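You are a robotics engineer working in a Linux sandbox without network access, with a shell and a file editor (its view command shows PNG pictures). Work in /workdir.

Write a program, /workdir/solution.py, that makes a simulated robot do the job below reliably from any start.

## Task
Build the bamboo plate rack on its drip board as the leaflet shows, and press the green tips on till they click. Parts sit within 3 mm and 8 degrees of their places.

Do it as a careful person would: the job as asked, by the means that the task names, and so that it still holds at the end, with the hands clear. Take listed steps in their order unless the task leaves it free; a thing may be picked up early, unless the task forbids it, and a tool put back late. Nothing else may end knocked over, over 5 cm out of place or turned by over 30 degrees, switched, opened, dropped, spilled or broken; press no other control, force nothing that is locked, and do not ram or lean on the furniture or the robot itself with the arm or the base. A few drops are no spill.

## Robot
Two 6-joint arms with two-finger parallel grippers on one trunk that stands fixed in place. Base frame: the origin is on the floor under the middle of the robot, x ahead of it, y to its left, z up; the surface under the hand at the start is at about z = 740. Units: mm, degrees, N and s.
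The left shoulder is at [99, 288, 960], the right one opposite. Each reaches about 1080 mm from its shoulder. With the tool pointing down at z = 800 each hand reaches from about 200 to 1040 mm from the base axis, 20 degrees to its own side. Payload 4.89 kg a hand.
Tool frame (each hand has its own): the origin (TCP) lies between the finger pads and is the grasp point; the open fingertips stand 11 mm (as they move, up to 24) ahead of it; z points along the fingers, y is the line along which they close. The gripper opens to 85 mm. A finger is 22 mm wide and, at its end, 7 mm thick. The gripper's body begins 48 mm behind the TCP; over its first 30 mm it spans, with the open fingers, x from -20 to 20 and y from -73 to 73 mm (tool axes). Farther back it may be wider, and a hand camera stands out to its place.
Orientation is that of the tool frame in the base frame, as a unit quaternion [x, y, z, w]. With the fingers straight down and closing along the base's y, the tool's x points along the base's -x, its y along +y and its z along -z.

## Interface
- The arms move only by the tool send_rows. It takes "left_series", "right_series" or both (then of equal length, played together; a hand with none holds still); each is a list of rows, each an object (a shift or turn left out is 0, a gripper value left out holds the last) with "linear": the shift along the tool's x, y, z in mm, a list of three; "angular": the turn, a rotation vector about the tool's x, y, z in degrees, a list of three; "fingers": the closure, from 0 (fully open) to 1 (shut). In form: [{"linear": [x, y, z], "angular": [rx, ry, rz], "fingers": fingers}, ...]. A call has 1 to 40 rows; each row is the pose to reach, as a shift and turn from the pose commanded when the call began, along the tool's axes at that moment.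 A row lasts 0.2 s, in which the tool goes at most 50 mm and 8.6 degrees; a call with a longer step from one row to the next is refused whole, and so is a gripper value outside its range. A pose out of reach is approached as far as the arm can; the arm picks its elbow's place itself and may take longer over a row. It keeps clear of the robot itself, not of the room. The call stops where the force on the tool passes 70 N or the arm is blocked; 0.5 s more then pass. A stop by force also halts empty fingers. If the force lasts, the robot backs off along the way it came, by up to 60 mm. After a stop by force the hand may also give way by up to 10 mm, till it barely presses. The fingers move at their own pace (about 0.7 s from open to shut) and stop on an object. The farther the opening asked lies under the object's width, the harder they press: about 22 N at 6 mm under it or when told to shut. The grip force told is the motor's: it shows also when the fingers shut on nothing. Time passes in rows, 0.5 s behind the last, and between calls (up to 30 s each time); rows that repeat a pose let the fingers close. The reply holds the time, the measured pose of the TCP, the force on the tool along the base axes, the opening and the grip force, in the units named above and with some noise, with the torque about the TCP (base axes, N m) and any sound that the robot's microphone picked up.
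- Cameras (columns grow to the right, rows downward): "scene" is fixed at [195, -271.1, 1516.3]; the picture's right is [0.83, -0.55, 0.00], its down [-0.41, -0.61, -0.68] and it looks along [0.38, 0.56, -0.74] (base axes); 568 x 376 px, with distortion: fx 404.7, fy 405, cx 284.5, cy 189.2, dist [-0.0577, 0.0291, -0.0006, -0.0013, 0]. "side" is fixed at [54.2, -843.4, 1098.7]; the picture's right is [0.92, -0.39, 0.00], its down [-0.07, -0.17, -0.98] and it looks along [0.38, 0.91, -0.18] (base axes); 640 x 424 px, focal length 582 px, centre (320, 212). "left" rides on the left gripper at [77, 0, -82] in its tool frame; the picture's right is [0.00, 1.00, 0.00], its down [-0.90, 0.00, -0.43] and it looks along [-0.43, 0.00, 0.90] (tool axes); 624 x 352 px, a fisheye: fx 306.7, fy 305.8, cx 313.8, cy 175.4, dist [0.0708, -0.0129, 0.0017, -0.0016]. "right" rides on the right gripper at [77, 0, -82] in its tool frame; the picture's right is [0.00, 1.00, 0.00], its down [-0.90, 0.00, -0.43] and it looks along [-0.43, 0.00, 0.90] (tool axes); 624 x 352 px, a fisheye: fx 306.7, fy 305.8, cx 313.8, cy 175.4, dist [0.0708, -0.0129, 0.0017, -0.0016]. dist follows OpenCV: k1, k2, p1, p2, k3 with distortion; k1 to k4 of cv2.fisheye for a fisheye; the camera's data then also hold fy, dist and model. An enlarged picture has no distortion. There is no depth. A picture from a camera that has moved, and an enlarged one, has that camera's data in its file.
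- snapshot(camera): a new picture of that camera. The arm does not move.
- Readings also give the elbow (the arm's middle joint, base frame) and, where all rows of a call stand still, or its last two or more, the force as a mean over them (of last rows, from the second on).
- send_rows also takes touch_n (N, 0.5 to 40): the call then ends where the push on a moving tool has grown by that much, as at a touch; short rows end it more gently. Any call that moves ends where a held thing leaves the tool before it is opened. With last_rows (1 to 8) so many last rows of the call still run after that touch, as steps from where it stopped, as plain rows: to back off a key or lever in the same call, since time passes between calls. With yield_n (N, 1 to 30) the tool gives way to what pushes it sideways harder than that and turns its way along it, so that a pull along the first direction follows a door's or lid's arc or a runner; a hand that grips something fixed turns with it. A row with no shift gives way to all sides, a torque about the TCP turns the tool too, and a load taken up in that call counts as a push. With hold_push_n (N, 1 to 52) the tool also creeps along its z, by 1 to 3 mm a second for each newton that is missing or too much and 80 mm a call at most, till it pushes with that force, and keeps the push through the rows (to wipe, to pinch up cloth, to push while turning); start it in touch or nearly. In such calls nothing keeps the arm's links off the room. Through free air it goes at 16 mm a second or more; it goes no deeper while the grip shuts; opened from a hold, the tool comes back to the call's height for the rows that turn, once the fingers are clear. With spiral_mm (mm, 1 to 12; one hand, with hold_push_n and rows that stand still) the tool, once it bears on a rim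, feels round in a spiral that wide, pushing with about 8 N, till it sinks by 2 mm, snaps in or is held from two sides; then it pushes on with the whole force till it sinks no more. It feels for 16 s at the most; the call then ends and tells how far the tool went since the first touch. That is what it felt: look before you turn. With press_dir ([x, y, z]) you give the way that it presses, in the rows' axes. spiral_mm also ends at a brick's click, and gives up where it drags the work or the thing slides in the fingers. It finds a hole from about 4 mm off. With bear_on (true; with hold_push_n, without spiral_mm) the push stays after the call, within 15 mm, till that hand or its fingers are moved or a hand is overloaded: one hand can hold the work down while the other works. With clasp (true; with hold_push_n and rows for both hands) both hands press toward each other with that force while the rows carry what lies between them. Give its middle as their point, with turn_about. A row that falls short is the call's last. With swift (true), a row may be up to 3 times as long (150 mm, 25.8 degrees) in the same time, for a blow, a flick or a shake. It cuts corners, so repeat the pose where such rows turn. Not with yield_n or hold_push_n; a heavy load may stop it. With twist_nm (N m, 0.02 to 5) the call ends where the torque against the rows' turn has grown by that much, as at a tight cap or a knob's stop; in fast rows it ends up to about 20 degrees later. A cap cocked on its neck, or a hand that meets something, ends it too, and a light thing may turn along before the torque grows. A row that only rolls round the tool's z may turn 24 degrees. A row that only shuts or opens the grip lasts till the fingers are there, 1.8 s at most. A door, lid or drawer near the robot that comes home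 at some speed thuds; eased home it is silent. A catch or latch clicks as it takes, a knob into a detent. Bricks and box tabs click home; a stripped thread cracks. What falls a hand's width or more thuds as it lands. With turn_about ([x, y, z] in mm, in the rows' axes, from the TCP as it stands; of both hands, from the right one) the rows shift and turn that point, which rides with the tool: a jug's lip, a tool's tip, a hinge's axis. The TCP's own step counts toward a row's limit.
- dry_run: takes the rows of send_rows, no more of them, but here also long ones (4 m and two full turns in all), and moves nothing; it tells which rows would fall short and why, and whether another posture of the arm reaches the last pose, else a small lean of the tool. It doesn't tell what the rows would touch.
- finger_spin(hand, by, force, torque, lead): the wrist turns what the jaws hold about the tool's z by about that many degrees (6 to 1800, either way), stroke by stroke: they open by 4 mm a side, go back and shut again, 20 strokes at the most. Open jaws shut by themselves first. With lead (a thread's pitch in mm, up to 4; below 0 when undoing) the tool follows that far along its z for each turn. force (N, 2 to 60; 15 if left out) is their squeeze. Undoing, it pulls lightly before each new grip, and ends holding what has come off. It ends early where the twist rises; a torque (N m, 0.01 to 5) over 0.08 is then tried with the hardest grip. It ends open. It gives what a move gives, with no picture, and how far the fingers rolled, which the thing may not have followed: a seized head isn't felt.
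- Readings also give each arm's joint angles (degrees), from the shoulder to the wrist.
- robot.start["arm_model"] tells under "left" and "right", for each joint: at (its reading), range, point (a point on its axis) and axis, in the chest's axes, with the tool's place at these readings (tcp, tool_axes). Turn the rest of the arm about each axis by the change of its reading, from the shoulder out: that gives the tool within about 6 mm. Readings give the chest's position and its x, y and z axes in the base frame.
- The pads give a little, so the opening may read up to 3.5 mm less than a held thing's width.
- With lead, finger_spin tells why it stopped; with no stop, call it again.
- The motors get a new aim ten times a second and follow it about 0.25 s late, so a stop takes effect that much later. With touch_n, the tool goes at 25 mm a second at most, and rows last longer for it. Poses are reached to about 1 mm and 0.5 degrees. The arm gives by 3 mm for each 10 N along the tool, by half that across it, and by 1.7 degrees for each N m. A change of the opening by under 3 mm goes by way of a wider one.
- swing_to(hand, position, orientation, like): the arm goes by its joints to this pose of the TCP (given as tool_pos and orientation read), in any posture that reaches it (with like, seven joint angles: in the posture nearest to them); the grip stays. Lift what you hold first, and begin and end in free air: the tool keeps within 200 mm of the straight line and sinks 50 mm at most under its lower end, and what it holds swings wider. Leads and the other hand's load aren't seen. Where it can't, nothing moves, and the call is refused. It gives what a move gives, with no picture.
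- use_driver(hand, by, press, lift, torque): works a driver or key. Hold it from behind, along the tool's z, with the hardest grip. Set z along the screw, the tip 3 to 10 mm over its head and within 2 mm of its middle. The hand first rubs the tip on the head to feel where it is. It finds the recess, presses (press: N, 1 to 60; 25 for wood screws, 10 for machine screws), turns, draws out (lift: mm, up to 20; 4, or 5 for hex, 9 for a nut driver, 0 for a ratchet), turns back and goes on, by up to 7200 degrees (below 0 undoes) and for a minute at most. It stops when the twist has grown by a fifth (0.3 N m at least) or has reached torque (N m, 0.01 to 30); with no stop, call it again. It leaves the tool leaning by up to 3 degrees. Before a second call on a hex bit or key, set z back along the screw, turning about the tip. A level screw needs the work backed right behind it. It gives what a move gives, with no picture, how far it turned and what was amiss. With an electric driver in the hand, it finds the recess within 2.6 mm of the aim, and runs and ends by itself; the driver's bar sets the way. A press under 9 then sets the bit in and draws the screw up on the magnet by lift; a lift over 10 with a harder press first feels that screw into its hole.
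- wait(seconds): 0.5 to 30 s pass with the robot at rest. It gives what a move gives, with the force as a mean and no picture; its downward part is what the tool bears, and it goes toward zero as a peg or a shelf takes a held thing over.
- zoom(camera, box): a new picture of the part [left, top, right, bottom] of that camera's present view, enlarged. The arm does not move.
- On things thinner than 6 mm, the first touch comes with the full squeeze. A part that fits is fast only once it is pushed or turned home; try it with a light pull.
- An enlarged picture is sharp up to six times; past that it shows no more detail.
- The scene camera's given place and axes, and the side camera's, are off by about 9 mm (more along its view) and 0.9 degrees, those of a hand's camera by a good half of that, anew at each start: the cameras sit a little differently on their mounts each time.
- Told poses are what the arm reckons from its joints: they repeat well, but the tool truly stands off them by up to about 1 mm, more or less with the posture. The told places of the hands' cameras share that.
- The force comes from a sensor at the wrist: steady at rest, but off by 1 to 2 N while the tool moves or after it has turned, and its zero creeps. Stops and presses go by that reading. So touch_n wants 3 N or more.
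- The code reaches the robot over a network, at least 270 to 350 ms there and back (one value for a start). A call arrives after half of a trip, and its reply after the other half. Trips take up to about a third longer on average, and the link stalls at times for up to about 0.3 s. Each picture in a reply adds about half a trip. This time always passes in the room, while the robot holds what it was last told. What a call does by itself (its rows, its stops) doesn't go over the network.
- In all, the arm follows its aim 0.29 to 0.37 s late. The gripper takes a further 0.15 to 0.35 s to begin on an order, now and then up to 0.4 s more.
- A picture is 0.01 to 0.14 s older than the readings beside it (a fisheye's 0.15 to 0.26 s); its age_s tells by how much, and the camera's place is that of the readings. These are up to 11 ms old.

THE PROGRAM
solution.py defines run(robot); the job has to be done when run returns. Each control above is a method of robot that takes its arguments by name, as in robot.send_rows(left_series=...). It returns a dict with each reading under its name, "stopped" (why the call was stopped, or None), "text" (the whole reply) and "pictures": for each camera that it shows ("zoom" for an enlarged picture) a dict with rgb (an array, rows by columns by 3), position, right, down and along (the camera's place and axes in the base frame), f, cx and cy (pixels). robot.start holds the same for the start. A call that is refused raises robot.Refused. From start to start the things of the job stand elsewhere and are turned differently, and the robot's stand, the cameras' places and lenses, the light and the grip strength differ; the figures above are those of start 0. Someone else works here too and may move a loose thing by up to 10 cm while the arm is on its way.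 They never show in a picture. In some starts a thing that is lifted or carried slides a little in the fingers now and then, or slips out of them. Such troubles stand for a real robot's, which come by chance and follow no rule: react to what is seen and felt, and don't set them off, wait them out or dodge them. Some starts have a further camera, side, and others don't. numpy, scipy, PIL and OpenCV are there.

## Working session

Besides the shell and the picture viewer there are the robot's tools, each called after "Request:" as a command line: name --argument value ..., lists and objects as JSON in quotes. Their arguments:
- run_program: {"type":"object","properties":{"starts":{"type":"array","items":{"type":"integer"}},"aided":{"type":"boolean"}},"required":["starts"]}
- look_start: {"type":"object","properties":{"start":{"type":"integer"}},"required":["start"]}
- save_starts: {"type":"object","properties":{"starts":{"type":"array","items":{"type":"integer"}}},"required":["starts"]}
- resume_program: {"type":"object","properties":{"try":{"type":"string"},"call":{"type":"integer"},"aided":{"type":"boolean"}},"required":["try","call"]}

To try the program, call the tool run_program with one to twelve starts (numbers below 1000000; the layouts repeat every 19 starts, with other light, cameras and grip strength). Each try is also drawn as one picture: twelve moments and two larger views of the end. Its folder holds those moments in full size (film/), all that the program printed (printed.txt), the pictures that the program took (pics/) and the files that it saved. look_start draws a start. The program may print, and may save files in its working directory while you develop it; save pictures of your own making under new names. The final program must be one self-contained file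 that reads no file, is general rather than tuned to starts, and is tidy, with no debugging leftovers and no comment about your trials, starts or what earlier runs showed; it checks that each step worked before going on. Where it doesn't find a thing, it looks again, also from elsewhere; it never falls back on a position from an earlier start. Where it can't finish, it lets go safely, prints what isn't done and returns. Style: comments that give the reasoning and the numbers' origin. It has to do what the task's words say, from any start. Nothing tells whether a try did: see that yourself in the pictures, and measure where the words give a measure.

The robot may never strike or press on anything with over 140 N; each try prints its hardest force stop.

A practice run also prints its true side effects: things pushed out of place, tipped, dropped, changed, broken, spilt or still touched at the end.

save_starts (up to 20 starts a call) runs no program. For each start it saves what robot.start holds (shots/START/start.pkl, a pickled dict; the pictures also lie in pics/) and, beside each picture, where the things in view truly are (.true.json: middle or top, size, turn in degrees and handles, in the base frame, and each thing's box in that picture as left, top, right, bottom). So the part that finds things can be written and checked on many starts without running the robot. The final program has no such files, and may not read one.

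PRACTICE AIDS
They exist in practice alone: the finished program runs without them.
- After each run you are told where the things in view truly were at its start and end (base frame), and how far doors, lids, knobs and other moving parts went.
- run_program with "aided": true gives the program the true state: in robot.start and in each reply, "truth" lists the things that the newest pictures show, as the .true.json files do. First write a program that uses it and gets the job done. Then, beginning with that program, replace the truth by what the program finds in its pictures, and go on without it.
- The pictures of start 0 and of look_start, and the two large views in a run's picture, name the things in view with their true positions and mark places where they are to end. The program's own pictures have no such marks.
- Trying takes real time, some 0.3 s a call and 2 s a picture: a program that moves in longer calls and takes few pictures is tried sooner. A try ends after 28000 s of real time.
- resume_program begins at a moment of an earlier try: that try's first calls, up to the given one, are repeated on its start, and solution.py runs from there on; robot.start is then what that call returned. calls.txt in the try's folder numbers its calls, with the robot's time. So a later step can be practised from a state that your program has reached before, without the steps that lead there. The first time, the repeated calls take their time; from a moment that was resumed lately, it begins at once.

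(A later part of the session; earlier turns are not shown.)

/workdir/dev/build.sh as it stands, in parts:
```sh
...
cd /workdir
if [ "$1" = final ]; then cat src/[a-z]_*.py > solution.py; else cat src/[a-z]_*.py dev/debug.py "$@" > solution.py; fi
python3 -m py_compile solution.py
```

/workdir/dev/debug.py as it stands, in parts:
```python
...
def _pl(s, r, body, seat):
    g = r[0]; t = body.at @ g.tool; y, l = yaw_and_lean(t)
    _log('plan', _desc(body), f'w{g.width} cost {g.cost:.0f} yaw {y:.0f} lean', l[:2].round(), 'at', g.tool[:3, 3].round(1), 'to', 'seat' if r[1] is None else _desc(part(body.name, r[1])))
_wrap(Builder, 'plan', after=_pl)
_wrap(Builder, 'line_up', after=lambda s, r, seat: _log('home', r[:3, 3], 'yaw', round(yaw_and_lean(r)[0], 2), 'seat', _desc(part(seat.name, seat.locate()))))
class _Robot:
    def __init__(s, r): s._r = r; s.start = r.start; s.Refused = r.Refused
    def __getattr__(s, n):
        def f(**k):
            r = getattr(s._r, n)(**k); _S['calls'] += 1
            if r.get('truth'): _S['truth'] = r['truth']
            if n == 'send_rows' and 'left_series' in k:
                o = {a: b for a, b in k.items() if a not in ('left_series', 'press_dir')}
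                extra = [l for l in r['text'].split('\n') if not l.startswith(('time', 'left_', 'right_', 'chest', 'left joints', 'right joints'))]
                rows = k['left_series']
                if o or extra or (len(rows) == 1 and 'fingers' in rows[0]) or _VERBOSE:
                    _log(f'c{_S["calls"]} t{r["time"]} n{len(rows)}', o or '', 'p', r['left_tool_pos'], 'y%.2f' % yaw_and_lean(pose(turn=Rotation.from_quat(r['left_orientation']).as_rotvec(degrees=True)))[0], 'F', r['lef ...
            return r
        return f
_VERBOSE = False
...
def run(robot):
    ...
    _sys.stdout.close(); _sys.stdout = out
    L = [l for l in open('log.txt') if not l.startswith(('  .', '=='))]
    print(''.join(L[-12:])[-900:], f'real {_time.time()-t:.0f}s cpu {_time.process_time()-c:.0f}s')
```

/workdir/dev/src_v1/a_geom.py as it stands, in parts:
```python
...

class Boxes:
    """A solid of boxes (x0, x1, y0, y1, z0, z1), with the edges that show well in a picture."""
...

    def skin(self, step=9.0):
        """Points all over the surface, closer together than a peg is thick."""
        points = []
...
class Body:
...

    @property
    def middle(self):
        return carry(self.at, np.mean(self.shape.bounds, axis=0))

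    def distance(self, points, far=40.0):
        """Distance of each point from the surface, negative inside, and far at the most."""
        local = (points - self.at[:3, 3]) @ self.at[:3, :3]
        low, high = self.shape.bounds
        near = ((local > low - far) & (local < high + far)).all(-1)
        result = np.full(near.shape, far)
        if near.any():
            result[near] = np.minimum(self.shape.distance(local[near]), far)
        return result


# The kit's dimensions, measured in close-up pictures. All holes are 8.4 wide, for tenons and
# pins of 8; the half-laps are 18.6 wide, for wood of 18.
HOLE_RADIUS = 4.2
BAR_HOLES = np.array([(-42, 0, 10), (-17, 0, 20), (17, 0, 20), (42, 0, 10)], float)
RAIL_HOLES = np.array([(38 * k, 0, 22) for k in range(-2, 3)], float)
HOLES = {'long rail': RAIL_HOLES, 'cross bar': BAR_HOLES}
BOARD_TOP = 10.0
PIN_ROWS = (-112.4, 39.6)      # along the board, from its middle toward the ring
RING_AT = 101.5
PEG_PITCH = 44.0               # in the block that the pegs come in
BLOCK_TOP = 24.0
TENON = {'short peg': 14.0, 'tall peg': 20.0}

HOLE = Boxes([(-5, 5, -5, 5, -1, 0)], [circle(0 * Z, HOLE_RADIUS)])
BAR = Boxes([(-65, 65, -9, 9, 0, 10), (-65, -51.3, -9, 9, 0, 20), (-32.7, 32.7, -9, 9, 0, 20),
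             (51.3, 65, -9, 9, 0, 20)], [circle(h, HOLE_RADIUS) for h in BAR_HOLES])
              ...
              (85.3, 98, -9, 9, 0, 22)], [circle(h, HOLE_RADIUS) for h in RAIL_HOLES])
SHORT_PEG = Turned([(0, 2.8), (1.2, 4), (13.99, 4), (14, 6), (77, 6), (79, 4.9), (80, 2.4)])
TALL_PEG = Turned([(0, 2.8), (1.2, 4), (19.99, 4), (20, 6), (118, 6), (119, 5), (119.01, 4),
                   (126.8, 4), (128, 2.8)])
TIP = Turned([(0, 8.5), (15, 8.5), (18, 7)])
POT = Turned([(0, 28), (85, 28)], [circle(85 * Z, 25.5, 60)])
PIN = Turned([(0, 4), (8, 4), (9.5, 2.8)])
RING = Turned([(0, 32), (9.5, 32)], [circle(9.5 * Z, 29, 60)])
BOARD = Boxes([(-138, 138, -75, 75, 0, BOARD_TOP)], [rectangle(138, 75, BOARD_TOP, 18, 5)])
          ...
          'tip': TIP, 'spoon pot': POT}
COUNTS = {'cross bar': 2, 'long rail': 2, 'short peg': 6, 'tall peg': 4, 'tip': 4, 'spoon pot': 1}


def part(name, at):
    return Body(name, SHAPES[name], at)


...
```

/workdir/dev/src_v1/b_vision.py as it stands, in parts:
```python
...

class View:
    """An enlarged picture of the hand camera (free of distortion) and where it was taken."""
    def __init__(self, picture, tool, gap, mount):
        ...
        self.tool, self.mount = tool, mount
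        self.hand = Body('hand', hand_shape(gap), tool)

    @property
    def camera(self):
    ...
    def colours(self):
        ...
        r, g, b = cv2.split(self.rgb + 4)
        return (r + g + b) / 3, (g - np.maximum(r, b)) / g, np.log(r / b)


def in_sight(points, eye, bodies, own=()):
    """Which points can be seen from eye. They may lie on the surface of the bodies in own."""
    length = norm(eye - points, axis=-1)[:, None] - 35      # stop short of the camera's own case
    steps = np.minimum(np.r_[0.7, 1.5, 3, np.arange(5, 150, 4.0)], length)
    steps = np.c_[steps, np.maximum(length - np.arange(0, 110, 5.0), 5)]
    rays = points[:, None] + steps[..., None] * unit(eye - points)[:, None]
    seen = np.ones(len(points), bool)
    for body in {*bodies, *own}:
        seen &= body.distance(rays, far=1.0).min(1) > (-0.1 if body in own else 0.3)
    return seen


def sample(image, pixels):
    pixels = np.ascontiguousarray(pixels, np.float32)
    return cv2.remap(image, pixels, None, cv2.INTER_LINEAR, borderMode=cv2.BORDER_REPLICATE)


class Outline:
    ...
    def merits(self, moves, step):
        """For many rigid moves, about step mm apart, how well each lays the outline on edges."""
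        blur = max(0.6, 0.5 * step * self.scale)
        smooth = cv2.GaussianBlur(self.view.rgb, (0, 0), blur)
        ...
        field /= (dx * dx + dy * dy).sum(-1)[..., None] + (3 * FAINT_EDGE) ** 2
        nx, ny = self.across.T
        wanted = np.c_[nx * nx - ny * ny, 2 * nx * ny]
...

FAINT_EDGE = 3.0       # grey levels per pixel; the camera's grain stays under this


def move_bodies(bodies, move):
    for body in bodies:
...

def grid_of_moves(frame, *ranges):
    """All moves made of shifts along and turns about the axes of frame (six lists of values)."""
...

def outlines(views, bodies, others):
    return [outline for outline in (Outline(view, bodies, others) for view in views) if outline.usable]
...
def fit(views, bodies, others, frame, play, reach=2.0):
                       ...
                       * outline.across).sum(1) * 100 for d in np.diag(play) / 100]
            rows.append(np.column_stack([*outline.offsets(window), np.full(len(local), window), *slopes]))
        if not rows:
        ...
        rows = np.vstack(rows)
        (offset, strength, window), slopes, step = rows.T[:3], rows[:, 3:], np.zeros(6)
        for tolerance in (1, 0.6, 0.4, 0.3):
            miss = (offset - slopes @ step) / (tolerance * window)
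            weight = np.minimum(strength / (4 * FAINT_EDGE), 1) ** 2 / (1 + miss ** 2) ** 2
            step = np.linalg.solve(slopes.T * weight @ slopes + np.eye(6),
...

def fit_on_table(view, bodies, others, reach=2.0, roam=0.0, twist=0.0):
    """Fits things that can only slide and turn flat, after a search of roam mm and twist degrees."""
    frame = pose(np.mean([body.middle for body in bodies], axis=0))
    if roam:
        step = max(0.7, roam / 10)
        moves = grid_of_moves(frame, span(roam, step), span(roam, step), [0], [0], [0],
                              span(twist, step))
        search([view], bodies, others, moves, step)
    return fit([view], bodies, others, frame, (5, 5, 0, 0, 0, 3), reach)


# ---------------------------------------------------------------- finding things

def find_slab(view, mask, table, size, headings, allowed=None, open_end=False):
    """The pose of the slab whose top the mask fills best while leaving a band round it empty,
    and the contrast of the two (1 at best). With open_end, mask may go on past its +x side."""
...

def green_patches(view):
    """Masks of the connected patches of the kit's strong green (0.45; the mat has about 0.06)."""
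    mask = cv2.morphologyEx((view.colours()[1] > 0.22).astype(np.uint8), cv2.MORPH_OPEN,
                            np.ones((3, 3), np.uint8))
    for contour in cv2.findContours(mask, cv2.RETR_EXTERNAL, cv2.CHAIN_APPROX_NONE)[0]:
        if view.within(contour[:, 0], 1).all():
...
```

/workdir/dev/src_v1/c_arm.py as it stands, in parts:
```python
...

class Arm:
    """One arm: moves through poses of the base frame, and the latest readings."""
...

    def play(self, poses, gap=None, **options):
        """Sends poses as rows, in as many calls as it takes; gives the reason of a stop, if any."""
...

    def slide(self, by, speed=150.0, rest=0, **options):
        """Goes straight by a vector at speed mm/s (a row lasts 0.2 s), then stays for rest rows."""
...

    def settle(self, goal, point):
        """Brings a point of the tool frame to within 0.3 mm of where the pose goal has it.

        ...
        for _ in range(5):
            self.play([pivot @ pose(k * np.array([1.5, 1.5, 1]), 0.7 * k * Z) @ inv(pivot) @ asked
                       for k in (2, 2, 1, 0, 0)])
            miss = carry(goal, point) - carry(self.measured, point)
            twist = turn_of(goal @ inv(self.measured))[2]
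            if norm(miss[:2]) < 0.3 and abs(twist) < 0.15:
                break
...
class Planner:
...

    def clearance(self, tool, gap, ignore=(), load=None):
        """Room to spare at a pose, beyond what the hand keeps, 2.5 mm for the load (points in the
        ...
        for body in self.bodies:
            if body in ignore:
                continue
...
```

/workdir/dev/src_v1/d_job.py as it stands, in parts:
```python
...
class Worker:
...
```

View /workdir/dev/t.png

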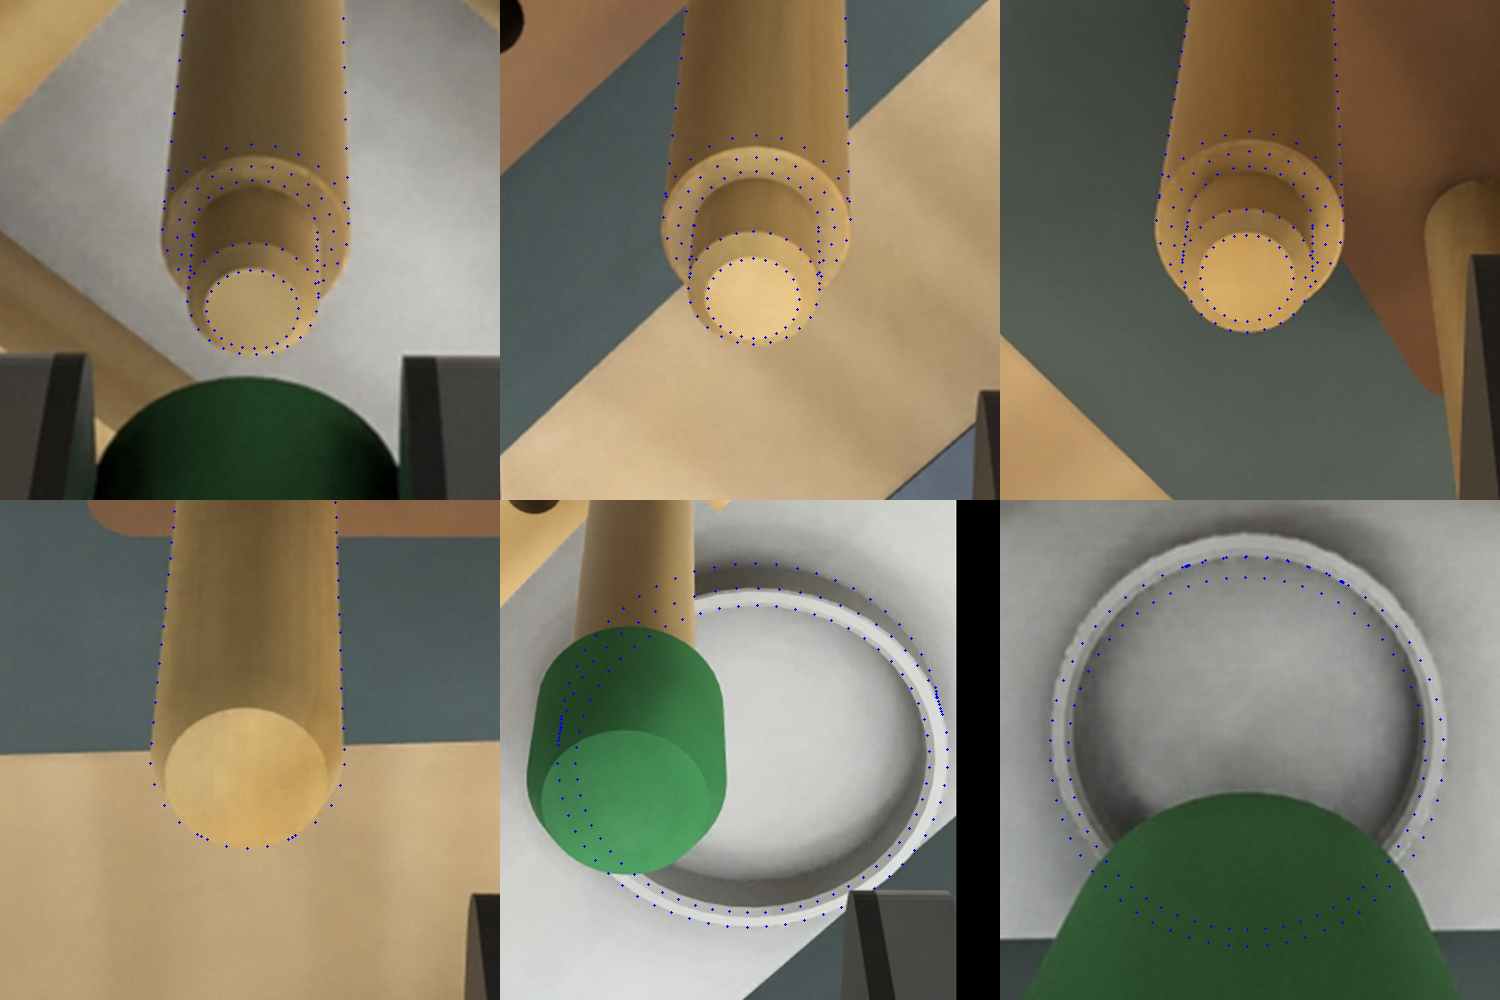

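```bash
cd /workdir && python3 - <<'E'
exec(open('dev/ed.py').read())
G='src/a_geom.py'
sub(G,[("BOARD_TOP = 10.0","BOARD_TOP = 10.5"),
("(77, 6), (79, 4.9), (80, 2.4)])","(77.5, 6), (80, 5)])"),
("""(118, 6), (119, 5), (119.01, 4),
                   (126.8, 4), (128, 2.8)])""","""(120, 6), (120.01, 4), (126.6, 4),
                   (128, 2.8)])"""),
("TIP = Turned([(0, 8.5), (15, 8.5), (18, 7)])","TIP = Turned([(0, 8.5), (13, 8.5), (16.5, 7)], [circle(0 * Z, HOLE_RADIUS)])"),
("[circle(85 * Z, 25.5, 60)]","[circle(85 * Z, 25, 60)]"),
("PIN = Turned([(0, 4), (8, 4), (9.5, 2.8)])","PIN = Turned([(0, 4), (7.5, 4), (9, 2.8)])"),
("RING = Turned([(0, 32), (9.5, 32)], [circle(9.5 * Z, 29, 60)])","RING = Turned([(0, 32), (9, 32)], [circle(9 * Z, 29, 60)])"),
("class Boxes:",'''def prism(half_side):
    """The edges of a beam 18 wide, from the corners (x, z) of one half of its side."""
    side = half_side + [(-x, z) for x, z in half_side[::-1]]
    return np.vstack([segment((x, -9, z), (x, 9, z), 3) for x, z in side]
                     + [segment((a[0], y, a[1]), (b[0], y, b[1]), 4)
                        for a, b in zip(side, side[1:] + side[:1]) for y in (-9, 9)])


class Boxes:'''),
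("""    def skin(self, step=9.0):
        \"\"\"Points all""","""    @functools.lru_cache(64)
    def skin(self, step=9.0):
        \"\"\"Points all"""),
("""    def skin(self, step=9.0):
        heights""","""    @functools.lru_cache(64)
    def skin(self, step=9.0):
        heights"""),
("""def part(name, at):
    return Body(name, SHAPES[name], at)
""","""def part(name, at):
    return Body(name, (SHAPES if at[2, 2] > 0.9 else OUTLINED)[name], at)
"""),
("COUNTS = {","""# An upright beam is measured best by its holes alone; lying any other way it needs all its edges.
OUTLINED = {**SHAPES, 'cross bar': Boxes(BAR_BOXES, [
    BAR.lines, prism([(32.7, 20), (32.7, 10), (51.3, 10), (51.3, 20), (65, 20), (65, 0)]),
    *(circle(x * X, HOLE_RADIUS) for x in BAR_HOLES[:, 0])]), 'long rail': Boxes(RAIL_BOXES, [
        RAIL.lines, prism([(66.7, 0), (66.7, 10), (85.3, 10), (85.3, 0), (98, 0), (98, 22)]),
        *(circle(x * X + 10 * Z, HOLE_RADIUS) for x in (-76, 76))])}
COUNTS = {"""),
("""        return carry(self.at, np.mean(self.shape.bounds, axis=0))
""","""        return carry(self.at, np.add(*self.shape.bounds) / 2)

    @property
    def skin(self):
        return carry(self.at, self.shape.skin())
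"""),
])
cut(G,"BAR = Boxes([(-65","SHORT_PEG =","""BAR_BOXES = [(-65, 65, -9, 9, 0, 10), (-32.7, 32.7, -9, 9, 0, 20),
             (-65, -51.3, -9, 9, 0, 20), (51.3, 65, -9, 9, 0, 20)]
RAIL_BOXES = [(-98, 98, -9, 9, 10, 22), (-66.7, 66.7, -9, 9, 0, 22),
              (-98, -85.3, -9, 9, 0, 22), (85.3, 98, -9, 9, 0, 22)]
BAR = Boxes(BAR_BOXES, [circle(hole, HOLE_RADIUS) for hole in BAR_HOLES])
RAIL = Boxes(RAIL_BOXES, [circle(hole, HOLE_RADIUS) for hole in RAIL_HOLES])
""")

V='src/b_vision.py'
sub(V,[("""        self.hand = Body('hand', hand_shape(gap), tool)
""","""        self.hand = Body('hand', hand_shape(gap), tool)
        self.fields = {}
"""),
("""np.log(r / b)

""","""np.log(r / b)

    def edge_field(self, blur):
        \"\"\"The edges' directions, as doubled angles so that either side may be the brighter one.\"\"\"
        if blur not in self.fields:
            smooth = cv2.GaussianBlur(self.rgb, (0, 0), blur)
            dx, dy = (cv2.Sobel(smooth, -1, *d) * (blur + 0.7) / 8 for d in ((1, 0), (0, 1)))
            field = np.dstack([(dx * dx - dy * dy).sum(-1), 2 * (dx * dy).sum(-1)])
            self.fields[blur] = field / ((dx * dx + dy * dy).sum(-1)[..., None] + (3 * FAINT_EDGE) ** 2)
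        return self.fields[blur]

    def covered_by(self, bodies):
        mask = np.zeros(self.rgb.shape[:2], np.float32)
        for body in bodies:
            pixels = np.clip(self.project(body.skin), -9999, 9999).astype(np.int32)
            cv2.fillConvexPoly(mask, cv2.convexHull(pixels), 1)
        return mask

"""),
("""class View:""","""FAINT_EDGE = 3.0       # grey levels per pixel; the camera's grain stays under this


class View:"""),
("""FAINT_EDGE = 3.0       # grey levels per pixel; the camera's grain stays under this


def move_bodies""","def move_bodies"),
("""            rows.append(np.column_stack([*outline.offsets(window), np.full(len(local), window), *slopes]))""",
"""            # Neighbouring points share their errors, so a view counts as 15 measurements at
            # most, each good to 0.4 px or, as the shapes are no truer, 0.1 mm.
            trust = min(15 / len(local), 0.25) / max(0.4, 0.1 * outline.scale) ** 2
            rows.append(np.column_stack(np.broadcast_arrays(*outline.offsets(window), window, trust, *slopes)))"""),
("(offset, strength, window), slopes, step = rows.T[:3], rows[:, 3:], np.zeros(6)","(offset, strength, window, trust), slopes, step = rows.T[:4], rows[:, 4:], np.zeros(6)"),
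("weight = np.minimum(strength","weight = trust * np.minimum(strength"),
("""def green_patches(view):
    \"\"\"Masks of the connected patches of the kit's strong green (0.45; the mat has about 0.06).\"\"\"
    mask = cv2.morphologyEx((view.colours()[1] > 0.22).astype(np.uint8), cv2.MORPH_OPEN,
                            np.ones((3, 3), np.uint8))
""","""def green_patches(view, known=()):
    \"\"\"Outlines of the patches of the kit's strong green (0.45; the mat has about 0.06).\"\"\"
    mask = (view.colours()[1] > 0.22) & (view.covered_by(known) == 0)
    mask = cv2.morphologyEx(mask.astype(np.uint8), cv2.MORPH_OPEN, np.ones((3, 3), np.uint8))
"""),
])
cut(V,"        blur = max(0.6, 0.5 * step","        nx, ny = self.across.T","        field = self.view.edge_field(max(0.6, round(step * self.scale) / 2))\n")
cut(V,"def grid_of_moves","def outlines",'''def moves_of(frame, values):
    """Rigid moves, from rows of three shifts along and three turns about the axes of frame."""
    moves = np.tile(np.eye(4), (len(values), 1, 1))
    moves[:, :3, 3] = values[:, :3]
    moves[:, :3, :3] = Rotation.from_rotvec(values[:, 3:], degrees=True).as_matrix()
    return frame @ moves @ inv(frame)


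def grid_of_moves(frame, *ranges):
    return moves_of(frame, np.array(list(itertools.product(*ranges)), float))


''')
cut(V,"def fit_on_table","# ---------------------------------------------------------------- finding",'''def fit_on_table(view, bodies, others, reach=2.0, roam=0.0, twist=0.0):
    """Fits things that can only slide and turn flat, after a search of roam mm and twist degrees."""
    def frame():
        return pose(np.mean([body.middle for body in bodies], axis=0))

    while roam > reach:
        step = np.clip(roam / 10, 0.7, 5)
        moves = grid_of_moves(frame(), span(roam, step), span(roam, step), [0], [0], [0],
                              span(twist, min(step, 3)))
        search([view], bodies, others, moves, step)
        roam, twist = step, min(twist, 3)
    return fit([view], bodies, others, frame(), (5, 5, 0, 0, 0, 3), reach)


''')
open(V,'a').write('''

# ---------------------------------------------------------------- finding a fallen part

def find_sticks(view, name, level, known):
    """The two likeliest places (middle, heading) of a wooden part that lies about level: two
    parallel edges of its length with wood between them, where no known wood accounts for that."""
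    length = max(np.subtract(*SHAPES[name].bounds[::-1]))
    cell, half = 1.5, 150
    side, long = round((6.3 if name in TENON else 10) / cell), round(length / cell) | 1
    wood = (np.clip((view.colours()[2] - 0.25) / 0.2, 0, 1)
            * (1 - 0.9 * view.covered_by(b for b in known if b.name in (*HOLES, *TENON, 'leaflet')))
            * (1 - 0.4 * view.covered_by(b for b in known if b.name == 'block')))
    middle = view.on_level(np.array(wood.shape[::-1]) / 2, level)
    layers = cv2.GaussianBlur(np.dstack([view.rgb, wood]), (0, 0), 0.4 * cell * view.scale(middle))
    cells = np.arange(-half, half + 1) * cell
    flat = np.stack(np.meshgrid(cells, cells, [0.0], indexing='ij'), -1)[:, :, 0]
    peaks = []
    for angle in range(0, 180, 2):
        points = carry(pose(middle, angle * Z), flat)
        pixels = view.project(points)
        top = sample(layers, pixels)
        along, across = ((slope ** 2).sum(-1) for slope in np.gradient(top[..., :3], axis=(0, 1)))
        edge = cv2.dilate(across / (along + across + (3 * FAINT_EDGE) ** 2), np.ones((1, 3)))
        ridge = (np.minimum(np.roll(edge, side, 1), np.roll(edge, -side, 1)) * view.within(pixels)
                 * cv2.blur(top[..., 3], (side | 1, 1)))
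        inside = cv2.blur(ridge, (1, long))
        beyond = (cv2.blur(ridge, (1, long + 24)) * (long + 24) - inside * long) / 24
        merit = inside - 0.7 * beyond
        peak = np.unravel_index(merit.argmax(), merit.shape)
        peaks.append((merit[peak], points[peak], angle))
    found = []
    for merit, point, angle in sorted(peaks, key=lambda peak: -peak[0]):
        if merit > 0.22 and all(norm(point - other) > length / 3 for other, _ in found):
            found.append((point, angle))
    return found[:2]


def stray_poses(view, name, table, known):
    """Yields, for each thing in the view that may be the part, the poses it may have: groups of
    like attitude, at all heights along the line of sight."""
    low, high = SHAPES[name].bounds
    level = table + (high - low)[1] / 2
    if name in HOLES:
        spots = [(body.middle, heading(body.at[:3, 0])) for body in find_beams(view, table)
                 if body.name == name and all(b.name != name or norm(b.middle - body.middle) > 16 for b in known)]
        spots, slopes = spots + find_sticks(view, name, level + 11, known), span(0.5, 0.05)
        attitudes = [spin(X, roll) for roll in (0, 90, 180, 270)]
    elif name in TENON:
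        spots, slopes = find_sticks(view, name, level + 6, known), span(0.8, 0.08)
        attitudes = [spin(Y, 90), spin(Y, -90)]
    else:
        patches = green_patches(view, [b for b in known if b.name in ('tip', 'spoon pot', 'leaflet')])
        spots, slopes = [], [0]
        for patch in sorted(patches, key=cv2.contourArea, reverse=True):
            spot = view.on_level(centroid(patch), level)
            # Part of it may be hidden; a sliver beside a known green part is too narrow.
            if 0.45 < min(cv2.minAreaRect(patch)[1]) / view.scale(spot) / (high - low)[1] < 2:
                spots.append((spot, 0))
        attitudes = [np.eye(4), spin(Y, 180)] + [spin(Z, a) @ spin(Y, 90) for a in range(0, 360, 20)]
    for spot, yaw in spots:
        sight = (view.eye - spot) / (view.eye - spot)[2]
        lines = [unit(carry(spin(Z, yaw), X) + slope * sight) for slope in sorted(slopes, key=abs)]
        frames = np.array([
            pose(spot + (level + up - spot[2]) * sight + on * line, heading(line) * Z)
            @ spin(Y, angle_between(line, Z) - 90)
            for line in lines for up in np.arange(0, 58, 3) for on in (0, -4, 4, -8, 8, -12, 12)])
        yield [frames @ turned @ pose(-(low + high) / 2) for turned in attitudes]


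def recognise(views, name, groups, known):
    """The part, in that of the poses which fits several views best; None if none fits well."""
    half = np.subtract(*SHAPES[name].bounds[::-1]) / 2
    # Turns that move the part's rim by 1 mm.
    unit_move = np.r_[1, 1, 1, [np.degrees(1 / norm(np.delete(half, k))) for k in range(3)]]
    scatter = np.vstack([np.zeros(6), np.random.default_rng(0).normal(size=(1500, 6))]) * unit_move

    def frame(body):
        return body.at @ pose(np.add(*body.shape.bounds) / 2)

    def likeness(body):
        return sum(outline.merits(np.eye(4)[None], 2)[0] for outline in outlines(views, [body], known))

    def evidence(body):
        return sum(len(outline.points) * (outline.agreement() - 0.5) for outline in outlines(views, [body], known))

    bodies = [Body(name, OUTLINED[name], poses[0]) for poses in groups]
    for body, poses in zip(bodies, groups):
        search(views, [body], [], poses @ inv(poses[0]), 3)
        search(views, [body], known, moves_of(frame(body), 2.5 * scatter), 2)
    bodies = sorted(bodies, key=likeness)[-4:]
    # Its two ends are much alike, so the likeliest pose is also tried the other way round.
    for axis in (X,) if name not in HOLES else ():
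        flip = frame(bodies[-1]) @ spin(axis, 180) @ inv(frame(bodies[-1]))
        bodies.append(Body(name, OUTLINED[name], flip @ bodies[-1].at))
    merits = {}
    for body in bodies:
        for step in (1.5, 0.8):
            search(views, [body], known, moves_of(frame(body), step * scatter), step)
        merits[body] = fit(views, [body], known, frame(body), 2 * unit_move, 1.5)
    best = max(bodies, key=evidence)
    apart = all(body.distance(best.middle[None])[0] > 1 for body in known
                if body.name in (name, 'room', 'block', 'board'))
    return part(name, best.at) if merits[best] > 0.55 and apart else None
''')

A='src/c_arm.py'
cut(A,"    def play(","    def slide(",'''    @property
    def heard_snap(self):
        return any(word in self.reply['text'] for word in ('snap', 'click'))

    def play(self, poses, gap=None, gap_from=0, **options):
        """Sends poses as rows, in as many calls as it takes, and sets the fingers from row gap_from
        on; gives the reason of a stop, if any."""
        done = 0
        while done < len(poses):
            rows = []
            for target in poses[done:done + 40]:
                step = inv(self.aim) @ target
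                if rows and norm(turn_of(step)) > 165:     # a rotation vector flips at half a turn
                    break
                rows.append({'linear': step[:3, 3].tolist(), 'angular': turn_of(step).tolist()})
                if gap is not None and done + len(rows) > gap_from:
                    rows[-1]['fingers'] = float(np.clip(1 - gap / OPEN, 0, 1))
            try:
                self.reply = self.robot.send_rows(**{f'{self.side}_series': rows}, **options)
            except self.robot.Refused as refusal:
                return f'a move was refused ({refusal})'
            done += len(rows)
            self.aim = self.measured if self.reply['stopped'] else poses[done - 1]
            if self.reply['stopped']:
                return self.reply['stopped']
        return None

''')
sub(A,[("def settle(self, goal, point):","def settle(self, goal, point, slack, twist_slack):"),
("to within 0.3 mm of","to within slack mm of"),("< 0.3 and abs(twist) < 0.15","< slack and abs(twist) < twist_slack"),
("""            self.play([pivot @ pose(k * np.array([1.5, 1.5, 1]), 0.7 * k * Z) @ inv(pivot) @ asked
                       for k in (2, 2, 1, 0, 0)])""","""            must(self.play([pivot @ pose((1.5 * k, 1.5 * k, k), 0.7 * k * Z) @ inv(pivot) @ asked
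                            for k in (2, 2, 1, 0, 0)]))"""),
("class Arm:","""def must(stop):
    if stop:
        raise Mishap(stop)


class Arm:"""),
("def clearance(self, tool, gap, ignore=(), load=None)","def clearance(self, tool, gap, load=None)"),
("""            if body in ignore:
                continue
""",""),
])

J='src/d_job.py'
cut(J,"        self.last_seen = None","    def zoom(",'''        self.lost = []                             # parts gone missing, as they were last known

    def load(self):
        return None if self.held is None else carry(inv(self.grasp.tool), self.held.shape.skin())

    def go(self, goal, gap=None):
        """Takes the hand to goal round all that is known, setting empty fingers on the way."""
        gap = None if self.held else gap
        widest = max(self.arm.gap, gap or 0)
        rows = self.planner.route(self.arm.aim, goal, widest, self.load())
        if rows is None:
            raise Mishap('there is no clear way for the hand')
        free = next((k for k, row in enumerate(rows) if self.planner.clearance(row, widest) > 0), len(rows))
        must(self.arm.play(rows + [goal], gap, free))
        if norm(self.arm.reading('tool_pos') - goal[:3, 3]) > 5:
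            raise Mishap('the hand fell short of its goal')
        if gap is not None and abs(self.arm.gap - gap) > 2:
            self.arm.grip(gap)

''')
cut(J,"    def look_at(","    def vantage(",'''    def look_at(self, body):
        return self.look_over(body.skin, 15)

''')
sub(J,[("if self.planner.clearance(tool, OPEN) > 4:","if self.planner.clearance(tool, OPEN, self.load()) > 4:"),
("""        self.bodies += options[np.argmax(merits)]
        self.loose += options[np.argmax(merits)][1:]
""","""        self.stock = options[np.argmax(merits)]
        self.bodies += self.stock
        self.loose += self.stock[1:]
"""),
("        self.rack, self.loose = [], []\n","""        self.rack = []                             # the board and what is built on it
        self.stock = []                            # the peg block and the pegs still in it
        self.loose = []                            # all parts that are yet to be built in
""")])
cut(J,"    def survey(",None,'''    def survey(self):
        """Finds the parts as they are laid out: upright on the table."""
        views = self.sweep()
        while self.missing() and (view := next(views, None)):
            self.note(self.detect(view))

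    def forget(self, body):
        for group in (self.loose, self.stock, self.rack, self.bodies):
            if body in group:
                group.remove(body)

    def lose(self, body, why):
        self.forget(body)
        self.lost.append(body)
        raise Mishap(why)

    def look_down(self, point, radius, like=None):
        point = np.r_[point[:2], self.table + 20]
        self.go(self.vantage(point[None], 0.4 * radius + 140, like, self.bodies[2:]), OPEN)
        return self.look(point, radius)

    def relocate(self, group):
        """Finds the rack or the peg block again, which may have been moved by up to 10 cm."""
        view = self.look_down(group[0].middle, 250)
        before = group[0].at
        for roam, twist in ((4, 2), (110, 24)):
            if fit_on_table(view, group, self.others(*group), 2, roam, twist) > 0.5:
                return
            move_bodies(group, before @ inv(group[0].at))

    def examine(self, name, groups):
        """Looks from three sides at what may be a missing part, and takes it up if it is."""
        rough = part(name, groups[0][0])
        if not self.in_work_area(rough):
            return False
        views, first = [], yaw_and_lean(self.arm.aim)[0]
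        height = max(self.table + 165, rough.skin[:, 2].max() + 70) - rough.middle[2]
        for yaw in sorted((-100, 10, 120), key=lambda yaw: yaw * (10 - first)):
            with contextlib.suppress(Mishap):
                self.go(self.vantage(rough.middle[None], height, attitude(yaw), self.bodies[2:]), OPEN)
                views.append(self.look_over(rough.skin, 35))
        body = recognise(views, name, groups, self.bodies)
        if body is not None:
            self.loose.insert(0, body)
            self.bodies.append(body)
        return body is not None

    def hunt(self, name, guesses):
        """Searches for a part that may lie any way up: at and near the guessed poses, then all over."""
        near = (self.look_down(at[:3, 3], 190) for at in guesses[:1])
        spots = []
        for view in itertools.chain(near, self.sweep(), self.sweep(-70)):
            expected = [body for body in (part(name, at) for at in guesses)
                        if fit_on_table(view, [body], self.bodies, 2, 6, 3) > 0.55]
            guesses = []
            for groups in itertools.chain(([body.at[None]] for body in expected),
                                          stray_poses(view, name, self.table, self.bodies)):
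                spots.append(part(name, groups[0][0]).middle)
                # A spot that has been examined twice in vain is left alone.
                if (norm(spots - spots[-1], axis=1) < 25).sum() <= 2 and self.examine(name, groups):
                    return
''')

B='src/e_build.py'
sub(B,[("'tip': (17, 14, 7, (9,))","'tip': (17, 14, 7, (8,))"),
("""        holds += [Hold((x, 0, 10), carry(spin(X, roll), Y), 20, 10, 1, 2 * MAKESHIFT + cost + abs(roll))
                  for roll in (-20, -10, 10, 20)]""","""        holds += [Hold((x, 0, 10), carry(spin(X, roll), axis), 21, 10, 1, 2 * MAKESHIFT + cost + abs(roll))
                  for axis in (Y, Z) for roll in (-20, -10, 10, 20)]"""),
("    holds = []\n    for x in (0, -20","    holds = []\n    for x in (0, -20"),
("def room_for(self, tool, gap, ignore=()):","def room_for(self, tool, gap):"),("gap, ignore)","gap)"),
])
cut(B,"    def plan(self","    def measure_held(",'''    def plan(self, body, seat):
        """A grasp and where it takes the part: to its seat (None) if any grasp can, else to a
        spare place, where it lies clear or better turned. None if it cannot be gripped."""
        def cost(grasp):
            tool = body.at @ grasp.tool
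            failures = sum(norm(tool[:3, 3] - failed[:3, 3]) < 8 and norm(turn_of(tool @ inv(failed))) < 25
                           for failed in self.failed)
            return grasp.cost + self.wrist_travel(self.arm.aim, tool) + 15 * failures

        @functools.cache
        def room_at_part(k):
            tool, gap = body.at @ grasps[k].tool, grasps[k].opening
            if body.distance(carry(tool, hand_skin(round(gap))[:, :3])).min() < 1:
                return -1.0
            return self.room_for(tool, gap)

        grasps = grasps_of(body)
        ranking = sorted((cost(grasp), k) for k, grasp in enumerate(grasps))
        seated = [seat.locate() @ turn for turn in turns_of(body.name)]
        with self.without(body):
            for places in itertools.chain([seated], self.spare_places(body.name)):
                best, most = None, -np.inf
                for price, k in ranking:
                    if 2 * AMPLE - price < most + 3:
                        break
                    if ((grasps[k].firm or places is not seated)
                            and room_at_part(k) >= max(0, most + 2 + price - AMPLE)):
                        place, merit = self.best_place(places, grasps[k], body.at @ grasps[k].tool)
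                        if merit + room_at_part(k) - price > most:
                            best, most = (grasps[k], place), merit + room_at_part(k) - price
                if best:
                    return best[0], None if places is seated else best[1]
        return None

    @contextlib.contextmanager
    def without(self, body):
        """Leaves a body out of the planning for a while."""
        self.bodies.remove(body)
        try:
            yield
        finally:
            self.bodies.append(body)

    def draw_out(self, body):
        """Where the fingers have no room beside a part, their shut tips bear lightly on its top
        and draw it some 20 mm toward the open. What rolls goes half as far as the hand."""
        rolls = body.name not in HOLES and abs(body.at[2, 2]) < 0.9
        angles = heading(body.at[:3, 2]) + np.array([-90, 90]) if rolls else range(0, 360, 30)
        above = body.middle + np.outer(np.arange(0, 60, 0.5), Z)
        top = above[body.distance(above) < 0.1][-1]
        options = []
        with self.without(body):
            for angle in angles:
                way = carry(spin(Z, angle), X)
                # Only what stands beside the part counts, not what it lies on.
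                waist = body.skin[body.skin[:, 2] > body.middle[2] - 1] + 20 * way
                ring = (waist[:, None] + circle(0 * Z, 14, 8)[:, :3]).reshape(-1, 3)
                crowding = np.mean([other.distance(ring) < 0 for other in self.bodies], axis=1).sum()
                for turn, pitch in itertools.product((0, 180), span(45, 15)):
                    tool = (pose(top + 11 * abs(np.sin(np.radians(pitch))) * Z - 9 * rolls * way)
                            @ attitude(angle + turn) @ spin(Y, pitch) @ shift(z=-fingertip(0)))
                    stroke = (36 if rolls else 22) * way
                    if min(self.room_for(pose(k * stroke + 2 * Z) @ tool, 0) for k in (0, 0.5, 1)) >= 0:
                        options.append((500 * crowding + abs(pitch) + self.wrist_travel(self.arm.aim, tool),
                                        tool, stroke))
        if not options:
            raise Mishap(f'the {body.name} is out of the reach of the fingers')
        _, tool, stroke = min(options, key=lambda option: option[0])
        self.go(shift(z=15) @ tool, 0)
        if self.arm.slide(-19 * Z, 8, touch_n=4):
            self.arm.slide(-0.8 * Z)       # the arm gives 0.3 mm a newton
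            self.arm.slide(stroke, 20, rest=3)
        self.arm.slide(15 * Z, 30)
        self.lose(body, f'the {body.name} had to be drawn into the open first')

    def pick(self, body, grasp):
        arm = self.arm
        tool = body.at @ grasp.tool
        rise = self.rise(body, tool)
        self.go(shift(z=rise) @ tool, grasp.opening)
        # A last look from close by, for the part may have been moved since it was seen.
        if not self.confirm(self.look_at(body), body):
            if body in self.stock:
                self.relocate(self.stock)
            self.lose(body, f'the {body.name} is not where it was')
        tool = body.at @ grasp.tool
        self.failed.append(tool)
        must(arm.play([shift(z=rise - 14) @ tool]))
        if arm.slide((14 - rise) * Z, 25, touch_n=5):
            if arm.measured[2, 3] > tool[2, 3] + 2.5:
                self.lose(body, f'the fingers met something at the {body.name}')
            arm.slide(2 * Z)
        arm.grip(0)
        if not -4 < arm.gap - grasp.width < (2.5 if grasp.firm else 6):
            arm.grip(grasp.opening)
            self.lose(body, f'the fingers missed the {body.name}')
        self.failed.pop()
        self.forget(body)
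        # The closing fingers centre the part between them.
        off = carry(inv(tool), arm.measured[:3, 3])
        self.held, self.grasp = body, grasp._replace(tool=grasp.tool @ shift(off[0], 0, off[2]))
        must(arm.slide(30 * Z, 60))

    @staticmethod
    def rise(body, tool):
        """How far the hand has to rise from a part till its fingertips are 25 mm above it."""
        tips = carry(tool, 24 * Z)
        near = body.skin[norm((body.skin - tips)[:, :2], axis=1) < 45]
        return max(near[:, 2].max(initial=0) - tips[2], 15) + 25

    def confirm(self, view, body):
        """Fits a loose part anew; False if it is not within a few mm of where it was."""
        twist = 3 if body.name in HOLES or abs(body.at[2, 2]) < 0.9 else 0
        return fit_on_table(view, [body], self.others(body), 1.5, 4, twist) > 0.5

''')
cut(B,"    def measure_held(","    def hover(",'''    def measure_held(self, view):
        """Finds how the part sits between the pads: it can only slide and turn in their plane."""
        body = self.held = part(self.held.name, view.tool @ inv(self.grasp.tool))
        pads = view.tool @ shift(z=12)
        merit = fit([view], [body], self.bodies, pads, (0.7, 0.3, 1, 0.3, 0.5, 0.3), 1.2)
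        if merit < 0.75:
            slid = part(body.name, body.at)
            for reach, step in ((14, 2), (2.5, 0.7)):
                moves = grid_of_moves(pads, span(reach, step), [0], span(reach, step), [0],
                                      span(1.7 * reach, step), [0])
                search([view], [slid], self.bodies, moves, step)
            other = fit([view], [slid], self.bodies, pads, (2, 0.3, 2, 0.3, 2, 0.3), 1.2)
            if other > merit + 0.1:
                body.at, merit = slid.at, other
        if merit < 0.45:
            raise Mishap(f'the {body.name} does not show in the fingers as it should')
        self.grasp = self.grasp._replace(tool=inv(body.at) @ view.tool)

''')
cut(B,"        self.held.at = self.arm.aim @ inv","    def build(",'''        self.held.at = self.arm.aim @ inv(self.grasp.tool)
        foot = part(seat.name, place).skin
        view = self.look_over(np.vstack([foot[foot[:, 2] < place[2, 3] + 25], self.held.skin]), 20)
        self.measure_held(view)
        merit = self.track_rack(view, place)
        if seat.guides[0].name in SHAPES:
            merit = min(self.refit(view, guide) for guide in seat.guides)
        if merit < 0.45:
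            self.relocate(self.rack)
            raise Mishap(f'the place of the {seat.name} was not where it had been')
        return seat.locate() @ turn @ self.grasp.tool

    def track_rack(self, view, near):
        """The board lies loose, so all that is built on it may have slid a little."""
        firm = [body for body in self.rack if body.name in ('board', 'ring', 'pin', *HOLES)]
        frame, others, before = pose(near[:3, 3]), self.others(*firm), firm[0].at
        if Outline(view, firm, others).agreement() < 0.45:
            moves = grid_of_moves(frame, span(4, 0.7), span(4, 0.7), [0], [0], [0], span(1, 0.5))
            search([view], firm, others, moves, 0.7)
        merit = fit([view], firm, others, frame, (1, 1, 0, 0, 0, 0.2), 1.2)
        if merit < 0.45:
            move_bodies(firm, before @ inv(firm[0].at))
        move_bodies([body for body in self.rack if body not in firm], firm[0].at @ inv(before))
        return merit

    def refit(self, view, body):
        """Fits a built-in part within its play: a peg can lean, the others can lie a little aside."""
        others, leans = self.others(body), body.name in TENON
        if Outline(view, [body], others).agreement() < 0.6:
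            aside, lean = span(0 if leans else 3, 0.5), span(2.5 if leans else 0, 0.25)
            search([view], [body], others, grid_of_moves(body.at, aside, aside, [0], lean, lean, [0]), 0.5)
        play = (0.3, 0.3, 0, 1, 1, 0) if leans else (1, 1, 0, 0, 0, 0.2)
        return fit([view], [body], others, body.at, play, 1.2)

    def feel_home(self, seat, home):
        """Lowers the part until it bears. Stopped high, it stands on a rim, and is lifted and tried
        a little aside; rubbing it about would drag the loose board along."""
        arm = self.arm
        slack, twist_slack, step = AIMS[seat.name]
        above = shift(z=seat.depth + 3) @ home
        self.go(shift(z=8) @ above)
        # A single picture is least sure along the tool's x, so that way is tried first.
        level = spin(Z, yaw_and_lean(home)[0])
        for x, y in ((0, 0), (0, 0), (1, 0), (-1, 0), (0, 1), (0, -1)):
            arm.settle(pose(carry(level, (step * x, step * y, 0))) @ above, inv(self.grasp.tool)[:3, 3],
                       slack, twist_slack)
            touched = arm.slide(-(seat.depth + 10) * Z, 9, touch_n=7)
            short = arm.measured[2, 3] - home[2, 3]
            if seat.name == 'tip':
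                for force in (12, 20):
                    if not arm.heard_snap and touched and short < 5.5 and self.holding():
                        arm.slide(-12 * Z, 6, touch_n=force)
                if arm.heard_snap:
                    return
            elif touched and abs(short) < 3 and self.holding():
                return
            if not self.holding():
                raise Mishap(f'the {seat.name} slipped from the fingers')
            must(arm.slide((above[2, 3] - arm.aim[2, 3]) * Z, 60))
            if short < 5:      # no rim is as low as this: the part has slid in the fingers
                break
        raise Mishap(f'the {seat.name} did not go home')

    def set_in(self, seat):
        self.feel_home(seat, self.line_up(seat))
        body = self.let_go(seat.locate(), self.rack)
        view = self.look_at(body)
        self.track_rack(view, body.at)
        if self.refit(view, body) < 0.35:
            body.at = seat.locate()
            if self.refit(self.look_down(body.middle, 150), body) < 0.35:
                self.lose(body, f'the {body.name} does not show in its place')
        return body

    def let_go(self, at, group):
        body, self.held = part(self.held.name, at), None
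        self.arm.grip(self.grasp.opening)
        self.bodies.append(body)
        group.append(body)
        self.arm.slide(self.rise(body, self.arm.aim) * Z, 100)
        return body

    def put_down(self, place):
        self.go(shift(z=25) @ place @ self.grasp.tool)
        if place[2, 2] < 0.9:
            # On an end or a round side it has to be set down truly level, or it topples or rolls.
            self.held.at = self.arm.aim @ inv(self.grasp.tool)
            with contextlib.suppress(Mishap):
                self.measure_held(self.look_at(self.held))
            self.go(shift(z=25) @ place @ self.grasp.tool)
        self.arm.slide(-32 * Z, 12, touch_n=4)
        self.let_go(place, self.loose)
        self.loose.insert(0, self.loose.pop())

    def put_aside(self):
        """Lays the held part on the table, whichever way up the grasp allows."""
        for places in self.spare_places(self.held.name):
            place, _ = self.best_place(places, self.grasp, self.arm.aim)
            if place is not None:
                return self.put_down(place)
        raise Mishap(f'there is no place to put the {self.held.name} down')

    def holding(self):
        return self.held is not None and self.arm.gap > min(self.grasp.width - 5, 12)

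    def recover(self):
        """Lifts the hand clear after a mishap, and takes note if the part has fallen."""
        self.arm.wait()
        self.arm.aim = self.arm.measured
        if self.held and not self.holding():
            self.lost.append(part(self.held.name, self.arm.aim @ inv(self.grasp.tool)))
            self.held = None
        if self.planner.linkage.posture(shift(z=30) @ self.arm.aim):
            self.arm.slide(30 * Z, 60)

    def take(self, seat):
        """Picks up a part for the seat; False if it could only be brought to a better place."""
        while self.lost:
            body = self.lost.pop()
            self.hunt(body.name, [body.at, seat.locate()])
        if all(body.name != seat.name for body in self.loose):
            self.hunt(seat.name, [])
        bodies = [body for body in self.loose if body.name == seat.name]
        if not bodies:
            raise GiveUp(f'no {seat.name} is to be found')
        for body in bodies:
            plan = self.plan(body, seat)
            if plan is not None:
                grasp, place = plan
                self.pick(body, grasp)
                if place is not None:
                    self.put_down(place)
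                return place is None
            if body.name in TENON:     # a fallen peg is freed before others are set in around it
                break
        self.draw_out(bodies[0])

    def install(self, seat):
        misses = 0
        for _ in range(14):
            try:
                if self.held is None:
                    misses = 0
                    if not self.take(seat):
                        continue
                misses += 1
                if misses % 4:
                    return self.set_in(seat)
                self.put_aside()       # three misses with one grasp: take it afresh
            except Mishap as mishap:
                print(f'Trying again: {mishap}')
                self.recover()
        raise GiveUp(f'a {seat.name} could not be set in')

''')
sub(B,[("""class Builder(Worker):
    \"\"\"Picks parts up and sets them into the rack.\"\"\"
""","""# How closely a part is aimed (mm, degrees) and how far aside it is tried after a miss. Chamfers
# lead pins and tenons in from 1.4 mm off and the ring has 1 mm to spare, a half-lap just 0.3 mm.
AIMS = {'cross bar': (0.5, 0.4, 1.2), 'long rail': (0.25, 0.13, 0.4), 'short peg': (0.45, 9, 1.2),
        'tall peg': (0.45, 9, 1.2), 'tip': (0.45, 9, 1.2), 'spoon pot': (0.4, 9, 1.0)}


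class GiveUp(Exception):
    \"\"\"The job cannot be finished.\"\"\"


class Builder(Worker):
    \"\"\"Picks parts up and sets them into the rack.\"\"\"

    def __init__(self, robot):
        super().__init__(robot)
        self.failed = []       # poses of the tool in which a grasp went wrong
"""),("119 * Z)), 9)","120 * Z)), 8)"),("spin(Z, 90), 10)","spin(Z, 90), 9)"),("lambda: ring.at, 10","lambda: ring.at, 9")])
cut(B,"\n\ndef run(robot):",None,'''
    def withdraw(self):
        """Lets go of what is still held, and takes the hand up and away from the work."""
        if self.held is not None:
            try:
                self.put_aside()
            except Mishap:
                self.arm.slide(-250 * Z, 25, touch_n=4)
                self.arm.grip(self.grasp.opening)
                self.held = None
                self.arm.slide(60 * Z)
        with contextlib.suppress(Mishap):
            self.go(pose((520, 220, self.table + 330)) @ DOWN, OPEN)


def run(robot):
    # The right hand is not needed, and waits out of the left one's way.
    right = Arm(robot, 'right')
    right.slide(np.array([450, -450, 1080]) - right.aim[:3, 3], 230)
    builder = Builder(robot)
    try:
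        builder.get_bearings()
        builder.survey()
        builder.build()
    except (GiveUp, Mishap) as reason:
        print(f'Stopped: {reason}')
    builder.withdraw()
    built = collections.Counter(body.name for body in builder.rack)
    left = [f'{count - built[name]} x {name}' for name, count in COUNTS.items() if built[name] < count]
    print('Not set in: ' + ', '.join(left) if left else 'The rack is built.')
''')
sub('dev/debug.py',[("            if r.get('truth'): _S['truth'] = r['truth']\n","""            if r.get('truth'):
                _S['truth'] = r['truth']
                for t in (r['truth']['things'] if isinstance(r['truth'], dict) else r['truth']):
                    K = _S.setdefault('known', []); c = np.array(t['centre']); w = _S['w']
                    if not any(n == t['name'] and norm(c - p) < 4 for n, p in K):
                        K.append((t['name'], c))
                        if w and len(w.loose) + len(w.rack) > 22 and not (w.held and w.held.name == t['name']) and not any(b.name == t['name'] and norm(b.middle - c) < 3 for b in w.rack):
                            _log('TRUTH new', t['name'], t['centre'], t['yaw'], t['tilt'])
"""),
("    _log('plan', _desc(body)","    _log('plan', _desc(body)"),("    g = r[0]; t = body.at","    if r is None: return _log('plan NONE', _desc(body))\n    g = r[0]; t = body.at"),
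("class _Robot:","""_wrap(Builder, 'feel_home', after=lambda s, r, seat, home: _log('short', round(s.arm.measured[2, 3] - home[2, 3], 1)))
_wrap(Worker, 'examine', after=lambda s, r, name, g: _log('examine', _desc(part(name, g[0][0])), r and _desc(s.loose[0])))
def _state(s, seat):
    _pk.dump(dict(mount=s.mount, table=s.table, mat=s.mat, wall=s.bodies[0].shape.low[1, 1], aim=s.arm.aim, start={k: s.robot.start[k] for k in ('arm_model', 'chest position')},
        bodies=[(b.name, b.at, b in s.rack, b in s.stock, b in s.loose) for b in s.bodies[:2] + s.rack + [b for b in s.bodies[2:] if b not in s.rack]]), open(f'dbg/state_{len(s.rack) - 6:02d}_{_S["calls"]}.st', 'wb'))
    if len(s.rack) - 6 >= _STOP: raise GiveUp('dev stop')
_wrap(Builder, 'install', before=_state)
_STOP = 99
class _Robot:"""),("[-900:]","[-420:]"),
("L = [l for l in open('log.txt') if not l.startswith(('  .', '=='))]","L = [l.replace('Trying again: ', '').replace('; the commanded pose is now the measured one', '') for l in open('log.txt') if not l.startswith(('  .', '==', 'Not set in'))]")])
E
echo "_STOP=4" > dev/stop4.py; dev/build.sh dev/stop4.py; python3 -m pyflakes solution.py 2>&1 | head
```

```text
python3.13: No module named pyflakes
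```

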